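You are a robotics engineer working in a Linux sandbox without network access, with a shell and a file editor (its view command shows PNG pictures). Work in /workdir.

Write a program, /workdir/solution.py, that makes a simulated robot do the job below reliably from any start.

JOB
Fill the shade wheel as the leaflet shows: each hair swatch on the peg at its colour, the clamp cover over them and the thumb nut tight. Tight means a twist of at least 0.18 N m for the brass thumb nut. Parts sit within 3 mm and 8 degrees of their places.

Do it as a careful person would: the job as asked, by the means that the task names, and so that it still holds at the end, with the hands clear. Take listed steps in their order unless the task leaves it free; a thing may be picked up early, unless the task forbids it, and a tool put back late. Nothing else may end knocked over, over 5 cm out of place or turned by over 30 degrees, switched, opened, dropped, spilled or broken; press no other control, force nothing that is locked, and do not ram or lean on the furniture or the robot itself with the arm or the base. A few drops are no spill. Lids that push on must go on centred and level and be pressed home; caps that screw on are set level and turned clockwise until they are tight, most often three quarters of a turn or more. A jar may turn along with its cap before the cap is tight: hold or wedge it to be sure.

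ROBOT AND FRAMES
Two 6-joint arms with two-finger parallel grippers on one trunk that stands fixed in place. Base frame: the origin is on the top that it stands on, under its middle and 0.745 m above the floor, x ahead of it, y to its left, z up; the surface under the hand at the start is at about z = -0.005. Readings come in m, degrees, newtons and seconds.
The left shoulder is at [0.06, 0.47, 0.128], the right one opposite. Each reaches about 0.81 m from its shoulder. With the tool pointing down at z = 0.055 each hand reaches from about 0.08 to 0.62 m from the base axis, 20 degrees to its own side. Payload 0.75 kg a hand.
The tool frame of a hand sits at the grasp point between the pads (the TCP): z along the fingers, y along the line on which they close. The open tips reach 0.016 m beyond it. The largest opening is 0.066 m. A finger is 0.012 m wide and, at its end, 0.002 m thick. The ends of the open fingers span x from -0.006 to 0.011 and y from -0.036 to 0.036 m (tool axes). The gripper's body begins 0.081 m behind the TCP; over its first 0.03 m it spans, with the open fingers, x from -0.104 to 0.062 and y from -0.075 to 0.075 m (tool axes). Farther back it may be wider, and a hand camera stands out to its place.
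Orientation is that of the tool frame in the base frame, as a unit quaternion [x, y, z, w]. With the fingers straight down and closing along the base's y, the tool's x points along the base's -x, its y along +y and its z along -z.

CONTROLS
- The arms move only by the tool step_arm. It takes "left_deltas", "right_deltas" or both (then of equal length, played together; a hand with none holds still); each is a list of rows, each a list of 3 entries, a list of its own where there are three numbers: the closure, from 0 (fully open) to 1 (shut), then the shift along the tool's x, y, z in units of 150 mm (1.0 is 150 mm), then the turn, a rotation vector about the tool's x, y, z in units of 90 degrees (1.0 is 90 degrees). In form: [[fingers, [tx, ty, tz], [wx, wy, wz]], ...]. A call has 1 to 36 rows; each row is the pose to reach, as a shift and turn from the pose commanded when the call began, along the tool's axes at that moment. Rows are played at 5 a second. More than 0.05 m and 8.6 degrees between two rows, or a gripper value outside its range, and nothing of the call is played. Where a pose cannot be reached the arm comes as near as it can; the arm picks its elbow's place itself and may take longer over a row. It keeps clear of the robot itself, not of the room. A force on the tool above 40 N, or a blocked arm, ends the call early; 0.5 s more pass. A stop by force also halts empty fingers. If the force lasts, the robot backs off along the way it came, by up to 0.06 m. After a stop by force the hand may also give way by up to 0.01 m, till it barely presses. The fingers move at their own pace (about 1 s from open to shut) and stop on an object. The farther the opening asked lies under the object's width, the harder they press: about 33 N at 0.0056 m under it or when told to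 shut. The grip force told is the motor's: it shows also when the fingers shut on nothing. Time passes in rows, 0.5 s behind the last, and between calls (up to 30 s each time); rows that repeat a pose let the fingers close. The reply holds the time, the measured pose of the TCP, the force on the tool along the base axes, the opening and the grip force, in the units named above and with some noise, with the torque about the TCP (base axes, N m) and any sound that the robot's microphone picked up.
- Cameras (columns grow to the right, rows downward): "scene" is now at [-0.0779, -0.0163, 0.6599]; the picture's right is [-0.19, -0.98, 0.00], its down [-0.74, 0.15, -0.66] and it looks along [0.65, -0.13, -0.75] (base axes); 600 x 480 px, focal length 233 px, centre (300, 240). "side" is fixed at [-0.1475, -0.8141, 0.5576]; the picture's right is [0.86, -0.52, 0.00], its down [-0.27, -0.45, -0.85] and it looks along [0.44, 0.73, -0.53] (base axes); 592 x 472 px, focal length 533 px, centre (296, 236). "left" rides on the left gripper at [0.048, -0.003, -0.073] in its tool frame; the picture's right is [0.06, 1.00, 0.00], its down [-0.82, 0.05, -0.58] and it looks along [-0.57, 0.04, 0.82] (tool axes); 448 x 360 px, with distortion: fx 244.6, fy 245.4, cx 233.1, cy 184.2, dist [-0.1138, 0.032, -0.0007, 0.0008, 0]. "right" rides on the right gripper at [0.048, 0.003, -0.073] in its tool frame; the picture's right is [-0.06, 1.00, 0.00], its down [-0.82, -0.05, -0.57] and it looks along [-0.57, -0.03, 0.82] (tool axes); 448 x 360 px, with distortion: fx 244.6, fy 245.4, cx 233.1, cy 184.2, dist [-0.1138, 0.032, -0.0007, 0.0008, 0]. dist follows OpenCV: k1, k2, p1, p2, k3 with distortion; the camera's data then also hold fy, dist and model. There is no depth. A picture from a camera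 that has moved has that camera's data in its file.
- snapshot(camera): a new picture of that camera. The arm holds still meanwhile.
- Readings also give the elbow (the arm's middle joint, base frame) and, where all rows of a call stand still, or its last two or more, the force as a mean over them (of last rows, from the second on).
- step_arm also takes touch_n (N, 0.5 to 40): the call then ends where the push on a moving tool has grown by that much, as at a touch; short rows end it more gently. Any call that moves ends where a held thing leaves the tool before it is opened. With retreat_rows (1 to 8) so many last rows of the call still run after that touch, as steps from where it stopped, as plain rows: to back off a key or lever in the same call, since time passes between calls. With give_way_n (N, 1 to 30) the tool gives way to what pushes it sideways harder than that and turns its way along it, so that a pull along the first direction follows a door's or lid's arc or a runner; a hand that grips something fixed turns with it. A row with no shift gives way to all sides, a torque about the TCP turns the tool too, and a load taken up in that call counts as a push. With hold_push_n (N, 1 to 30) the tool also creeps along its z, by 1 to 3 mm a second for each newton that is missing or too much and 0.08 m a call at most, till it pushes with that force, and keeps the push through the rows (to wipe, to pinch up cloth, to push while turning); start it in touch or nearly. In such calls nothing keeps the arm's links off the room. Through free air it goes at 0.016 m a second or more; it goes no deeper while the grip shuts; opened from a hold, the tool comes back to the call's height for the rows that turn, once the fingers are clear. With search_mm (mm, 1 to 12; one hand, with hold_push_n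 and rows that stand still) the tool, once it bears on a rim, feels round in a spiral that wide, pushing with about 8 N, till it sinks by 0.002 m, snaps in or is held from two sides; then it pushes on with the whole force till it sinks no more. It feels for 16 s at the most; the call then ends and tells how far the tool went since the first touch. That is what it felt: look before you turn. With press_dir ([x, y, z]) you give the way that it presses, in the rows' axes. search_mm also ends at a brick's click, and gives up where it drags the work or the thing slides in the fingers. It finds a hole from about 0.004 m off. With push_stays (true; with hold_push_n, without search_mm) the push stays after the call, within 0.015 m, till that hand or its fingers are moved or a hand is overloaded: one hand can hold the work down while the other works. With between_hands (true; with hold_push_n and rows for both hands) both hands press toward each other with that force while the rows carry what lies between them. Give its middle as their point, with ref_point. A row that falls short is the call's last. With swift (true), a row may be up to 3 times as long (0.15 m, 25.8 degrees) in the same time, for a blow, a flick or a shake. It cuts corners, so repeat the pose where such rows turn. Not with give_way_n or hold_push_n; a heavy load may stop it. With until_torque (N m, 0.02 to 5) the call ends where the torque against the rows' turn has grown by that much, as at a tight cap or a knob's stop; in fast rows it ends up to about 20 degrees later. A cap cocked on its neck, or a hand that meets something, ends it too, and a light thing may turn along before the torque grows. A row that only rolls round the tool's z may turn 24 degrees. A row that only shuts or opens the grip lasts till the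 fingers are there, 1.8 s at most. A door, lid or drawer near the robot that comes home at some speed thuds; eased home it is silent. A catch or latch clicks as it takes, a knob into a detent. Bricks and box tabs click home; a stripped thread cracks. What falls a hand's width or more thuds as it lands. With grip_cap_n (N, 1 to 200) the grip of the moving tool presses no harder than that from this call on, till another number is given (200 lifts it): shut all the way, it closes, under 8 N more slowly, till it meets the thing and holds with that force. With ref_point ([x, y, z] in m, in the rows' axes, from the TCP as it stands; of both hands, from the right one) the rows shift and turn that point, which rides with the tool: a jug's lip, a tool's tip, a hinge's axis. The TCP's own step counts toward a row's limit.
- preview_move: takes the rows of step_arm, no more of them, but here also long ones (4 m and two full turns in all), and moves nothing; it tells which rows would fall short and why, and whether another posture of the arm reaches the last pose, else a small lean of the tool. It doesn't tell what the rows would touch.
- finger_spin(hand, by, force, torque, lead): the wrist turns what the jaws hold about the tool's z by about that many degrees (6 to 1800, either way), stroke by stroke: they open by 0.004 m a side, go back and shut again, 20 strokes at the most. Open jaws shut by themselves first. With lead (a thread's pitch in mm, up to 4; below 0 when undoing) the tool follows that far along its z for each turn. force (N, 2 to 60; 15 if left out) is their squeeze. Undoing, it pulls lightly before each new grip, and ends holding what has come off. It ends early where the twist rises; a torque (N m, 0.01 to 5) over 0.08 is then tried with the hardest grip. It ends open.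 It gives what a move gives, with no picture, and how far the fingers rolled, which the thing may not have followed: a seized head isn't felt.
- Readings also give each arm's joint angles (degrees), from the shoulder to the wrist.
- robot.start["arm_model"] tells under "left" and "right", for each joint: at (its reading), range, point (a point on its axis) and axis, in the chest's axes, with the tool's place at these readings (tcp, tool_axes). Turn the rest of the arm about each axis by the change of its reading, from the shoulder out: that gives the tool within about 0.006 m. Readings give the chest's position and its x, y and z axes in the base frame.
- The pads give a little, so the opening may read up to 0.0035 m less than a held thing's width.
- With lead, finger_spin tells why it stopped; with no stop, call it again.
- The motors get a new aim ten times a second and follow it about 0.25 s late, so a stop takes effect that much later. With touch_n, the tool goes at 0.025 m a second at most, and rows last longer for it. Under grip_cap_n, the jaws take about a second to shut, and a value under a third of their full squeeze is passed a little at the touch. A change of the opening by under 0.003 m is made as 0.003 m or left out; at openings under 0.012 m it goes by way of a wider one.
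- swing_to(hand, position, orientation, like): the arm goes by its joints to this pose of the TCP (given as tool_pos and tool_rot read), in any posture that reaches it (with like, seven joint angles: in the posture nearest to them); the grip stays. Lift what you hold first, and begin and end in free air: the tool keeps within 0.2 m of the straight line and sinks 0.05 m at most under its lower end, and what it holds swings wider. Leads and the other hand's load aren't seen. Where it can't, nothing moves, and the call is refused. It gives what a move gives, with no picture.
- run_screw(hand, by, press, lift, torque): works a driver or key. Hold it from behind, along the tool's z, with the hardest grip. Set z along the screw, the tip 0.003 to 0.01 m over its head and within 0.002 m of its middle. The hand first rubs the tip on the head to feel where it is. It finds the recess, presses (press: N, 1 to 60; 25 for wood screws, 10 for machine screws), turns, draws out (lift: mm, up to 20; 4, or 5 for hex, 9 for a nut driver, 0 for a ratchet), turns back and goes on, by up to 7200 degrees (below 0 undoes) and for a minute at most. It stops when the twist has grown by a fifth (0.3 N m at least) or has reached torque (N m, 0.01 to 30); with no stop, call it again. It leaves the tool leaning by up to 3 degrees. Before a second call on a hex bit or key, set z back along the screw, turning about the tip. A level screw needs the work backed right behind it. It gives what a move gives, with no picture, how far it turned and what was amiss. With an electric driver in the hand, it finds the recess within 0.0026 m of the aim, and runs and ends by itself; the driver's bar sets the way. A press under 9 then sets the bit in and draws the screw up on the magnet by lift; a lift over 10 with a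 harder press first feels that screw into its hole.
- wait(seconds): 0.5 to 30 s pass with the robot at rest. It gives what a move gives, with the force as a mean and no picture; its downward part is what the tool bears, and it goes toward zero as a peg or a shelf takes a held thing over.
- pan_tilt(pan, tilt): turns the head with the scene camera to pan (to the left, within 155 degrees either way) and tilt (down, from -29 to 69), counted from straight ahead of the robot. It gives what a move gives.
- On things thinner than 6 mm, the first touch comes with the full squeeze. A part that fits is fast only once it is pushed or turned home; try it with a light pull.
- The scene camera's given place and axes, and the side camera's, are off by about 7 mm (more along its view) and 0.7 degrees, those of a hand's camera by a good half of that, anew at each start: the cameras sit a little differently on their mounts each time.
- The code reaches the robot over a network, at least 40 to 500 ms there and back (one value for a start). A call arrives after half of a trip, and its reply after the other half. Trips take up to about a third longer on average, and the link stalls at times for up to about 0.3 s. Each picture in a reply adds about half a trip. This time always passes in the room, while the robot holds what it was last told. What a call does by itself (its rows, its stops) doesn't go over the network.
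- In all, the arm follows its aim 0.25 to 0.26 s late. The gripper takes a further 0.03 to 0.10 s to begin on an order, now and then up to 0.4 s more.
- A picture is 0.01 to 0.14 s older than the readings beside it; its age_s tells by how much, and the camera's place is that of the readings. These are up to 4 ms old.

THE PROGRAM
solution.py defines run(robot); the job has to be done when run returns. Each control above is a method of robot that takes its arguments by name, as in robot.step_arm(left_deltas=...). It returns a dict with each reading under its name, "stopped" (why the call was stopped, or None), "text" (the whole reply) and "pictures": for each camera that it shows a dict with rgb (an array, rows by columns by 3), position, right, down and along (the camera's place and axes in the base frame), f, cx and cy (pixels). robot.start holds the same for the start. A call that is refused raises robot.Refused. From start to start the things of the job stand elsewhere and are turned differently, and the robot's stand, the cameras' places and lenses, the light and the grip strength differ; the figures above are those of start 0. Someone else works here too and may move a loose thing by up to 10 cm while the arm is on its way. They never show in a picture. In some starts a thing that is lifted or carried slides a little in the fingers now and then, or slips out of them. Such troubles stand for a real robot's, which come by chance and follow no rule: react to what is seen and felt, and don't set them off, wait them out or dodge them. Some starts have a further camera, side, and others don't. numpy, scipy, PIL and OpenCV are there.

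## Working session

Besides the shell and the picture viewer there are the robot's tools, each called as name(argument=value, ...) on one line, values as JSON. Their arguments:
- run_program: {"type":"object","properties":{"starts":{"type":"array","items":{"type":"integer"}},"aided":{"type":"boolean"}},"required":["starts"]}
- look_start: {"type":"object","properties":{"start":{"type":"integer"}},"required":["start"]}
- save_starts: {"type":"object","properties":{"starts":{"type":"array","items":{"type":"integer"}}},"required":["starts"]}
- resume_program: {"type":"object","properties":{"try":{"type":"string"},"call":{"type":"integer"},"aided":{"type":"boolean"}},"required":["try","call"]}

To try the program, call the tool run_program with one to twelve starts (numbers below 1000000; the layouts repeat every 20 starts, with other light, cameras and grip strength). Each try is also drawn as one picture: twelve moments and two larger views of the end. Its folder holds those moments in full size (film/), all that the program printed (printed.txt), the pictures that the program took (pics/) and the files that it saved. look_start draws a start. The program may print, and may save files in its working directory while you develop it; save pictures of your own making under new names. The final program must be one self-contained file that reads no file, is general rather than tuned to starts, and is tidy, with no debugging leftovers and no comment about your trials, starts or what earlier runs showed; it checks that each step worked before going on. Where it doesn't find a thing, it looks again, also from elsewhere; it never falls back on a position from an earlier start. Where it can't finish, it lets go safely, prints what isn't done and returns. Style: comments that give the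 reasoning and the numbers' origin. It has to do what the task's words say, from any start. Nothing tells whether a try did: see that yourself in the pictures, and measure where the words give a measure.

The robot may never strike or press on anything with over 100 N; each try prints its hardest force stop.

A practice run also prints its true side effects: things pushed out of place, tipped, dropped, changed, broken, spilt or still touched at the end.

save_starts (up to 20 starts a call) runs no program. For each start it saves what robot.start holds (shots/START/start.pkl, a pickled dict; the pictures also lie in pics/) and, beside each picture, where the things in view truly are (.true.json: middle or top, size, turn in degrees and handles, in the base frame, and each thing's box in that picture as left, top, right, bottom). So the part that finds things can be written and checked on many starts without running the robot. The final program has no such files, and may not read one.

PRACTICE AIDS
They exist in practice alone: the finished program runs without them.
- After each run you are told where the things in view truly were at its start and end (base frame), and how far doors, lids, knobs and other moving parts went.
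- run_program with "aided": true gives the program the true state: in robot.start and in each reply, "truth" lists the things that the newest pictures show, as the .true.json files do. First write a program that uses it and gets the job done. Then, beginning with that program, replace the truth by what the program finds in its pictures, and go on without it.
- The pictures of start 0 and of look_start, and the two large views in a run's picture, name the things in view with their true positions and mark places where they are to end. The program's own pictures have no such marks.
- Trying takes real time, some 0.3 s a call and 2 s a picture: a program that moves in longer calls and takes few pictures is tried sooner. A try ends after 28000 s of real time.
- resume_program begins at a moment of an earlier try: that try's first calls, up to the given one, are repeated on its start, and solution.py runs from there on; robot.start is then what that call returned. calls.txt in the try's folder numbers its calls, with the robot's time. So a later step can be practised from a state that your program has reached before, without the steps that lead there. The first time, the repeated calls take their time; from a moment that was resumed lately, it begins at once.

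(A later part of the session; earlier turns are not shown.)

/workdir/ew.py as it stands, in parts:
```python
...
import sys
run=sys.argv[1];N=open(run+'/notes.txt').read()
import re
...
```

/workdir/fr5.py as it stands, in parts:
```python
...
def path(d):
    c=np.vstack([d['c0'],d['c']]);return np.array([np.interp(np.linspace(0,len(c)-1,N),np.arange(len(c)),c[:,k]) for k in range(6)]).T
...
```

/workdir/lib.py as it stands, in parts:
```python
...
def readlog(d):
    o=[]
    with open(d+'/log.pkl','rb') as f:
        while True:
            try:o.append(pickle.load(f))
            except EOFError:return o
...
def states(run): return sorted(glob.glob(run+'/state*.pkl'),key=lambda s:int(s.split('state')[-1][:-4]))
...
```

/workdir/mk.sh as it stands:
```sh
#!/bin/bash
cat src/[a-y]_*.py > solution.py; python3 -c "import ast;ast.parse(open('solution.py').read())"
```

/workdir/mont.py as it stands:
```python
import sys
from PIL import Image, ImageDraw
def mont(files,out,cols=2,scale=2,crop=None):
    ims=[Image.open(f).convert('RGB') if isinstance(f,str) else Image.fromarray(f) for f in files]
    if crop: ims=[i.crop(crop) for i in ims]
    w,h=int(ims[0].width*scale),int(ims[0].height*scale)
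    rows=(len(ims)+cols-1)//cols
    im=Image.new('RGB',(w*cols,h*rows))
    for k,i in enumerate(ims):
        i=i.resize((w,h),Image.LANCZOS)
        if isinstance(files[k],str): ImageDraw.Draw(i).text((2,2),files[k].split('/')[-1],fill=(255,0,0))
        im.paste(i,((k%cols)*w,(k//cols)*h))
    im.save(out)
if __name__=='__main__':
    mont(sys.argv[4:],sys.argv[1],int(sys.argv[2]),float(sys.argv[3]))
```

View /tmp/a.png

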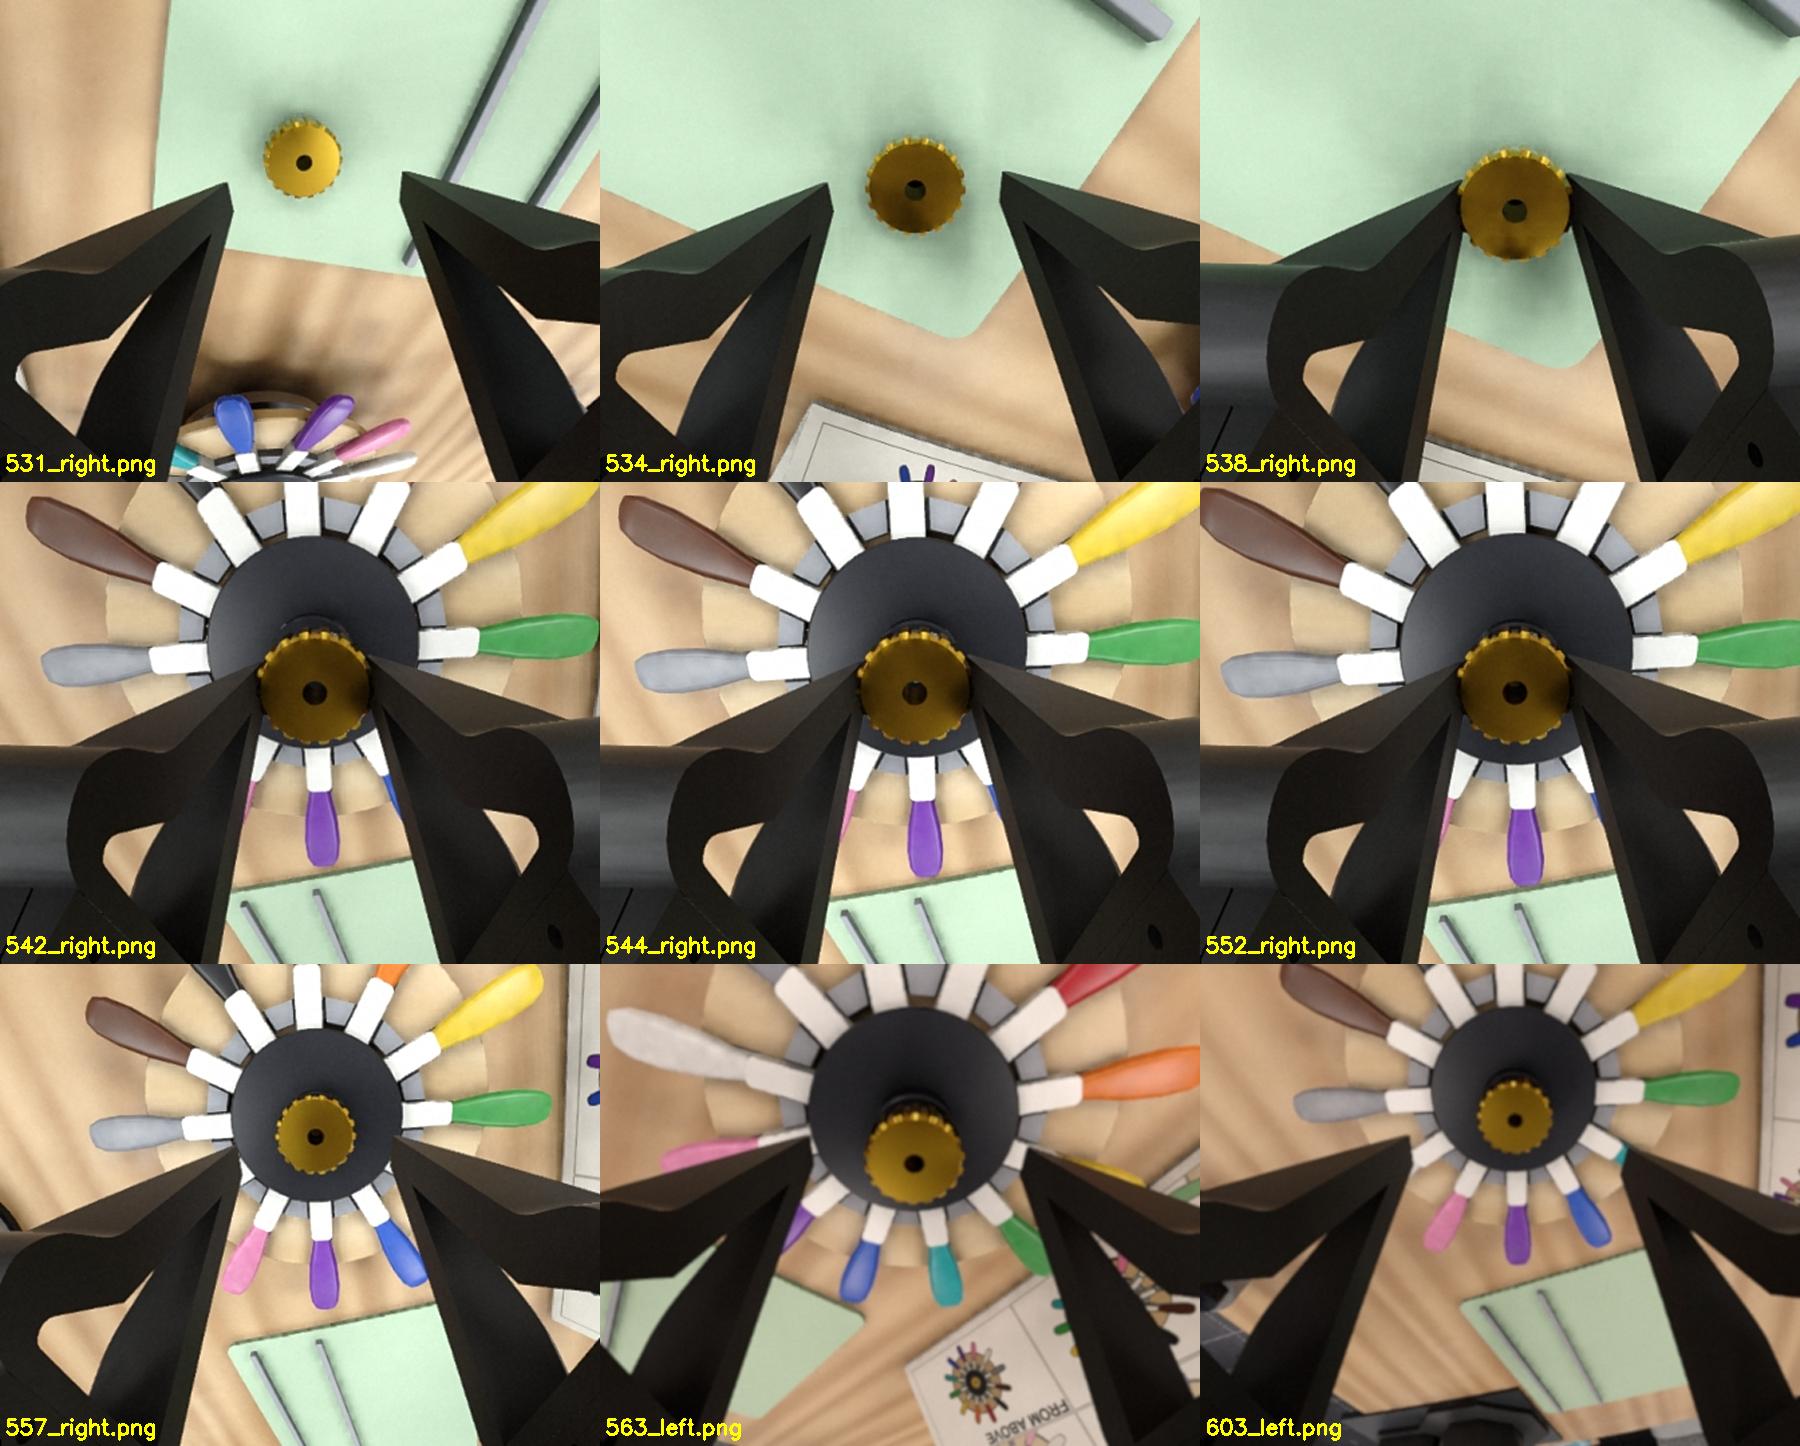

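```bash
cd /workdir && cat > solution.py <<'E'
import numpy as np
from scipy.spatial.transform import Rotation
def run(robot):
    def p(tag, r):
        z=Rotation.from_quat(r['left_tool_rot']).as_matrix()[:,2]
        print(tag,'%.0f tw %.2f'%(r['left_joint angles'][6],-np.dot(r['left_ft_torque'],z)),np.round(r['left_contact_force']).astype(int),np.round(1000*np.array(r['left_tool_pos']),1),r['left_opening']*1000, r['text'].count('crack') or '')
    p('s',robot.start); print(robot.start['left_tool_rot'])
    def roll(a):
        n=int(abs(a)/22)+1
        p(a,robot.step_arm(left_deltas=[[1,[0,0,0],[0,0,a*(i+1)/n/90]] for i in range(n)]))
    for i in range(14): roll(20)
    for i in range(5): roll(-56)
E
```

```text
(no output)
```

resume_program(try="035_start3050", call=519)

```text
start 3050: the program ran to its end; ended at 763 s after 19 calls; force stops 0; side effects: sw cover is still touched; sw nut is still touched; picture: runs/036_start3050/film.png
truly, at the start (base frame, m): shade wheel stand middle [0.315, 0.013, 0.034], turned -12.0 degrees; red hair swatch middle [0.236, -0.236, 0.012], turned 0.0 degrees; orange hair swatch middle [0.236, -0.386, 0.012], turned 0.0 degrees; yellow hair swatch middle [0.228, 0.289, 0.012], turned -9.0 degrees; green hair swatch middle [0.236, -0.436, 0.012], turned 0.0 degrees; teal hair swatch middle [0.251, 0.438, 0.012], turned -9.0 degrees; blue hair swatch middle [0.212, 0.191, 0.012], turned -9.0 degrees; purple hair swatch middle [0.236, -0.286, 0.012], turned 0.0 degrees; pink hair swatch middle [0.235, 0.339, 0.012], turned -9.0 degrees; white hair swatch middle [0.236, -0.186, 0.012], turned 0.0 degrees; grey hair swatch middle [0.236, -0.336, 0.012], turned 0.0 degrees; brown hair swatch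 middle [0.243, 0.388, 0.012], turned -9.0 degrees; black hair swatch middle [0.22, 0.24, 0.012], turned -9.0 degrees; clamp cover middle [0.34, 0.237, 0.009], turned -99.0 degrees; brass thumb nut middle [0.342, -0.223, 0.009], turned 163.0 degrees; shade wheel leaflet middle [0.573, -0.008, 0.128], turned -91.0 degrees
truly, at the end (base frame, m): shade wheel stand middle [0.315, 0.015, 0.034], turned -57.0 degrees; red hair swatch middle [0.38, 0.057, 0.043], turned 32.0 degrees; orange hair swatch middle [0.392, 0.018, 0.043], turned 1.0 degrees; yellow hair swatch middle [0.383, -0.02, 0.043], turned -28.0 degrees; green hair swatch middle [0.357, -0.05, 0.043], turned -57.0 degrees; teal hair swatch middle [0.318, -0.062, 0.043], turned -88.0 degrees; blue hair swatch middle [0.28, -0.053, 0.043], turned -117.0 degrees; purple hair swatch middle [0.25, -0.026, 0.043], turned -149.0 degrees; pink hair swatch middle [0.238, 0.012, 0.043], turned -179.0 degrees; white hair swatch middle [0.246, 0.051, 0.043], turned 153.0 degrees; grey hair swatch middle [0.273, 0.08, 0.043], turned 122.0 degrees; brown hair swatch middle [0.312, 0.092, 0.043], turned 90.0 degrees; black hair swatch middle [0.35, 0.083, 0.043], turned 62.0 degrees; clamp cover middle [0.314, 0.015, 0.055], turned 75.0 degrees; brass thumb nut middle [0.314, 0.015, 0.077], turned 29.0 degrees; shade wheel leaflet middle [0.573, -0.008, 0.128], turned -91.0 degrees
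s 162 tw 0.03 [-8 11 -1] [316.9  17.   78.4] 29.4 
[0.778, -0.628, -0.014, -0.002]
20 143 tw 0.08 [ 0  0 -1] [317.2  17.1  78.4] 29.4 
20 123 tw 0.04 [0 1 0] [317.2  17.5  78.4] 29.4 
20 104 tw 0.07 [  6 -10   1] [317.1  17.7  78. ] 29.4 
20 84 tw 0.21 [-1  3 -5] [317.6  17.8  78.2] 29.4 
20 63 tw 0.10 [ -8  16 -12] [318.6  18.7  78.1] 29.4 
20 44 tw 0.16 [ 3 -3 -3] [318.6  18.8  78. ] 29.4 
20 24 tw 0.15 [ 1  0 -5] [318.6  18.8  78.1] 29.4 
20 3 tw 0.12 [-1  1 -1] [317.7  19.3  78.1] 29.4 
20 -16 tw 0.32 [-11  20  -1] [318.6  21.4  77.8] 29.4 
20 -36 tw 0.26 [ 4 -3  0] [322.   22.4  78.3] 29.4 
20 -56 tw 0.16 [ 4 -2 -1] [322.6  22.4  78.5] 29.4 
20 -76 tw 0.20 [ 7 -9  5] [323.7  22.2  78. ] 29.6 
20 -96 tw 0.31 [ 2  4 -2] [324.4  22.   77.8] 29.6 
20 -116 tw 0.34 [ 1  4 -2] [323.5  21.4  77.8] 29.4 
-56 -63 tw -0.06 [-7 10 -6] [317.2  18.   77.8] 29.4 
-56 -6 tw -0.08 [-6 10 -4] [316.9  18.1  77.8] 29.4 
-56 50 tw -0.09 [-10  19  -7] [316.6  18.3  77.8] 29.4 
-56 106 tw 0.04 [-4  7 -1] [316.5  18.4  77.8] 29.3 
-56 162 tw -0.03 [-1  4  0] [316.3  18.1  77.9] 29.3
```

```bash
cd /workdir && cat > solution.py <<'E'
def run(robot):
    robot.snapshot(camera='left'); robot.snapshot(camera='scene')
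    try: robot.snapshot(camera='side')
    except Exception as e: print(e)
E
cat > /tmp/q.py <<'E'
import sys;sys.path.insert(0,'/workdir')
from lib import *
for run in sorted(glob.glob('runs/034_*')+glob.glob('runs/026_*')):
    L=readlog(run);n0=int(states(run)[-1].split('state')[-1][:-4]);o=[]
    for n,k,r in L[n0:]:
        if n!='step_arm' or isinstance(r,str): continue
        h='left' if 'left_deltas' in k else 'right';row=k[h+'_deltas'][-1]
        if row[0]==1 and abs(row[2][2])>0.5: o.append(1000*r[h+'_opening'])
    N=open(run+'/notes.txt').read().split('\n')
    w=[l.split('wheel')[1].replace('[',' ').split()[2] for l in N if '] wheel' in l and int(l[1:].split()[0])>=n0]
    print(run[-7:],h,np.array(o),w,[l.split('nut')[1][:22] for l in N if 'SEATED thumb' in l])
E
python3 /tmp/q.py
```

```text
start35 right [31.00] ['-0.18', '-0.48', '0.10', '0.15', '0.18', '-0.05', '0.21', '-0.02', '-0.00'] [' [ 0.19  0.01 -0.55  0', ' [ 0.09 -0.01 -1.18  0']
start37 left [30.40] ['0.13', '-0.71', '0.06', '0.04', '0.20', '0.15', '0.31', '0.11', '0.03'] [' [ 0.01 -0.03  2.28 -0', ' [ 0.10 -0.02  0.70 -0']
start38 right [30.40] ['0.17', '0.10', '-0.29', '-0.20', '-0.15', '-0.24', '-0.08', '-0.16', '-0.05'] [' [ 0.07  0.01 -0.12 -0', ' [-0.08 -0.18  1.15  1']
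start39 right [30.20] ['-0.12', '-0.32', '-0.22', '-0.06', '-0.07', '-0.14', '-0.19', '-0.32', '-0.06'] [' [ 0.07  0.02  1.39 -0', ' [ 0.11  0.11  0.58 -0']
start40 right [30.70] ['-0.16', '-0.22', '0.07', '0.13', '0.09', '0.04', '0.18', '0.01', '-0.17'] [' [ 0.00  0.14  0.90 -0', ' [ 0.09 -0.04  0.51  0']
start48 right [30.90] ['0.29', '0.16', '-0.03', '0.44', '0.30', '0.13', '0.26', '0.02', '0.14'] [' [-0.07 -0.05 -0.42  0', ' [-0.11 -0.07  0.27  0']
start41 right [30.30] ['-0.35', '-0.33', '-0.08', '-0.03', '-0.13', '-0.18', '-0.21', '-0.44', '-0.06'] [' [-0.06  0.01  1.30  0', ' [ 0.10  0.07 -0.43 -0']
start42 right [30.60] ['-0.13', '-0.10', '0.03', '0.02', '0.12', '-0.10', '0.16', '0.14', '-0.08'] [' [ 0.11 -0.06 -0.42  0', ' [ 0.02 -0.06 -0.33  0']
start43 right [30.20] ['-0.05', '0.00', '0.10', '-0.06', '-0.02', '0.10', '0.02', '0.00', '-0.09'] [' [0.15 0.03 0.56 0.00 ', ' [-0.09 -0.07  1.04  0']
start44 right [31.00] ['0.18', '0.42', '0.66', '0.48', '0.38', '0.80', '0.51', '0.67', '0.72'] [' [-0.23  0.14 -1.26 -0', ' [-0.14  0.02 -0.41 -0']
start45 right [31.20] ['0.30', '0.55', '0.71', '0.50', '0.65', '0.68', '0.84', '0.68', '0.64'] [' [ 0.22  0.02  1.28  0', ' [ 0.20  0.09  0.62 -0']
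start46 left [30.40] ['-0.18', '-0.43', '-0.38', '-0.35', '-0.27', '-0.35', '-0.28', '-0.37', '-0.16'] [' [ 0.10 -0.10 -1.88  0', ' [ 0.14  0.05  0.01 -0']
```

resume_program(try="035_start3050", call=519)

```text
start 3050: the program ran to its end; ended at 741 s after 3 calls; force stops 0; side effects: sw nut is still touched; picture: runs/037_start3050/film.png
truly, at the start (base frame, m): shade wheel stand middle [0.315, 0.013, 0.034], turned -12.0 degrees; red hair swatch middle [0.236, -0.236, 0.012], turned 0.0 degrees; orange hair swatch middle [0.236, -0.386, 0.012], turned 0.0 degrees; yellow hair swatch middle [0.228, 0.289, 0.012], turned -9.0 degrees; green hair swatch middle [0.236, -0.436, 0.012], turned 0.0 degrees; teal hair swatch middle [0.251, 0.438, 0.012], turned -9.0 degrees; blue hair swatch middle [0.212, 0.191, 0.012], turned -9.0 degrees; purple hair swatch middle [0.236, -0.286, 0.012], turned 0.0 degrees; pink hair swatch middle [0.235, 0.339, 0.012], turned -9.0 degrees; white hair swatch middle [0.236, -0.186, 0.012], turned 0.0 degrees; grey hair swatch middle [0.236, -0.336, 0.012], turned 0.0 degrees; brown hair swatch middle [0.243, 0.388, 0.012], turned -9.0 degrees; black hair swatch middle [0.22, 0.24, 0.012], turned -9.0 degrees; clamp cover middle [0.34, 0.237, 0.009], turned -99.0 degrees; brass thumb nut middle [0.342, -0.223, 0.009], turned 163.0 degrees; shade wheel leaflet middle [0.573, -0.008, 0.128], turned -91.0 degrees
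truly, at the end (base frame, m): shade wheel stand middle [0.315, 0.013, 0.034], turned -12.0 degrees; red hair swatch middle [0.331, 0.089, 0.043], turned 78.0 degrees; orange hair swatch middle [0.367, 0.071, 0.043], turned 48.0 degrees; yellow hair swatch middle [0.388, 0.037, 0.043], turned 18.0 degrees; green hair swatch middle [0.391, -0.002, 0.043], turned -11.0 degrees; teal hair swatch middle [0.372, -0.038, 0.043], turned -43.0 degrees; blue hair swatch middle [0.339, -0.06, 0.043], turned -73.0 degrees; purple hair swatch middle [0.299, -0.062, 0.043], turned -103.0 degrees; pink hair swatch middle [0.263, -0.043, 0.043], turned -134.0 degrees; white hair swatch middle [0.242, -0.011, 0.043], turned -162.0 degrees; grey hair swatch middle [0.24, 0.03, 0.043], turned 168.0 degrees; brown hair swatch middle [0.259, 0.065, 0.043], turned 137.0 degrees; black hair swatch middle [0.292, 0.086, 0.043], turned 108.0 degrees; clamp cover middle [0.315, 0.014, 0.055], turned -104.0 degrees; brass thumb nut middle [0.315, 0.014, 0.077], turned 31.0 degrees; shade wheel leaflet middle [0.573, -0.008, 0.128], turned -91.0 degrees
```

```bash
cd /workdir && ./mk.sh; ls runs/037_start3050/pics; python3 - <<'E'
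import cv2,numpy as np,glob,json
fs=sorted(glob.glob('/workdir/runs/037_start3050/pics/*.png'))
ims=[]
for f in fs:
    im=cv2.imread(f);d=json.load(open(f[:-3]+'json'))
    if 'left' not in f:
        p=np.array([.315,.014,.07])-d['position'];u=int(d['cx']+d['f']*(p@d['right'])/(p@d['along']));v=int(d['cy']+d['f']*(p@d['down'])/(p@d['along']))
        im=im[v-32:v+32,u-40:u+40]
    ims.append(cv2.resize(im,(640,512),interpolation=cv2.INTER_CUBIC))
cv2.imwrite('/tmp/a.png',np.hstack(ims))
E
```

```text
573_left.json
573_left.png
574_scene.json
574_scene.png
575_side.json
575_side.png
```

View /tmp/a.png

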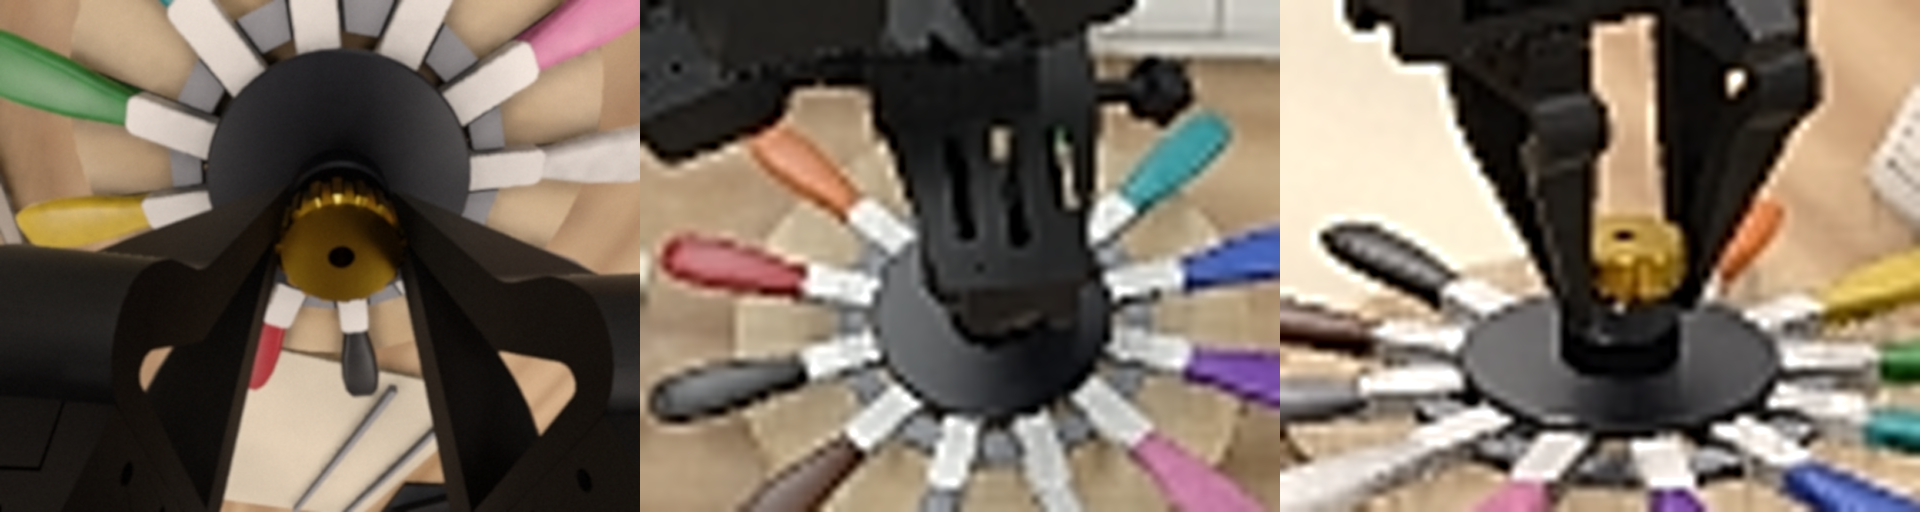

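run_program(starts=[3050])

```text
start 3050: the program ran to its end; ended at 820 s after 551 calls; force stops 0; side effects: none; picture: runs/038_start3050/film.png
truly, at the start (base frame, m): shade wheel stand middle [0.315, 0.013, 0.034], turned -12.0 degrees; red hair swatch middle [0.236, -0.236, 0.012], turned 0.0 degrees; orange hair swatch middle [0.236, -0.386, 0.012], turned 0.0 degrees; yellow hair swatch middle [0.228, 0.289, 0.012], turned -9.0 degrees; green hair swatch middle [0.236, -0.436, 0.012], turned 0.0 degrees; teal hair swatch middle [0.251, 0.438, 0.012], turned -9.0 degrees; blue hair swatch middle [0.212, 0.191, 0.012], turned -9.0 degrees; purple hair swatch middle [0.236, -0.286, 0.012], turned 0.0 degrees; pink hair swatch middle [0.235, 0.339, 0.012], turned -9.0 degrees; white hair swatch middle [0.236, -0.186, 0.012], turned 0.0 degrees; grey hair swatch middle [0.236, -0.336, 0.012], turned 0.0 degrees; brown hair swatch middle [0.243, 0.388, 0.012], turned -9.0 degrees; black hair swatch middle [0.22, 0.24, 0.012], turned -9.0 degrees; clamp cover middle [0.34, 0.237, 0.009], turned -99.0 degrees; brass thumb nut middle [0.342, -0.223, 0.009], turned 163.0 degrees; shade wheel leaflet middle [0.573, -0.008, 0.128], turned -91.0 degrees
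truly, at the end (base frame, m): shade wheel stand middle [0.308, 0.017, 0.034], turned -25.0 degrees; red hair swatch middle [0.341, 0.086, 0.043], turned 65.0 degrees; orange hair swatch middle [0.371, 0.061, 0.043], turned 35.0 degrees; yellow hair swatch middle [0.385, 0.023, 0.043], turned 5.0 degrees; green hair swatch middle [0.379, -0.014, 0.043], turned -22.0 degrees; teal hair swatch middle [0.352, -0.046, 0.043], turned -54.0 degrees; blue hair swatch middle [0.315, -0.06, 0.043], turned -85.0 degrees; purple hair swatch middle [0.276, -0.054, 0.043], turned -114.0 degrees; pink hair swatch middle [0.245, -0.028, 0.043], turned -145.0 degrees; white hair swatch middle [0.231, 0.009, 0.043], turned -175.0 degrees; grey hair swatch middle [0.238, 0.048, 0.043], turned 156.0 degrees; brown hair swatch middle [0.264, 0.079, 0.043], turned 125.0 degrees; black hair swatch middle [0.302, 0.093, 0.043], turned 95.0 degrees; clamp cover middle [0.308, 0.016, 0.055], turned -139.0 degrees; brass thumb nut middle [0.308, 0.017, 0.071], turned -5.0 degrees; green parts board middle [0.289, -0.311, 0.002], turned -90.0 degrees
Done: the wheel is filled and clamped tight.
```

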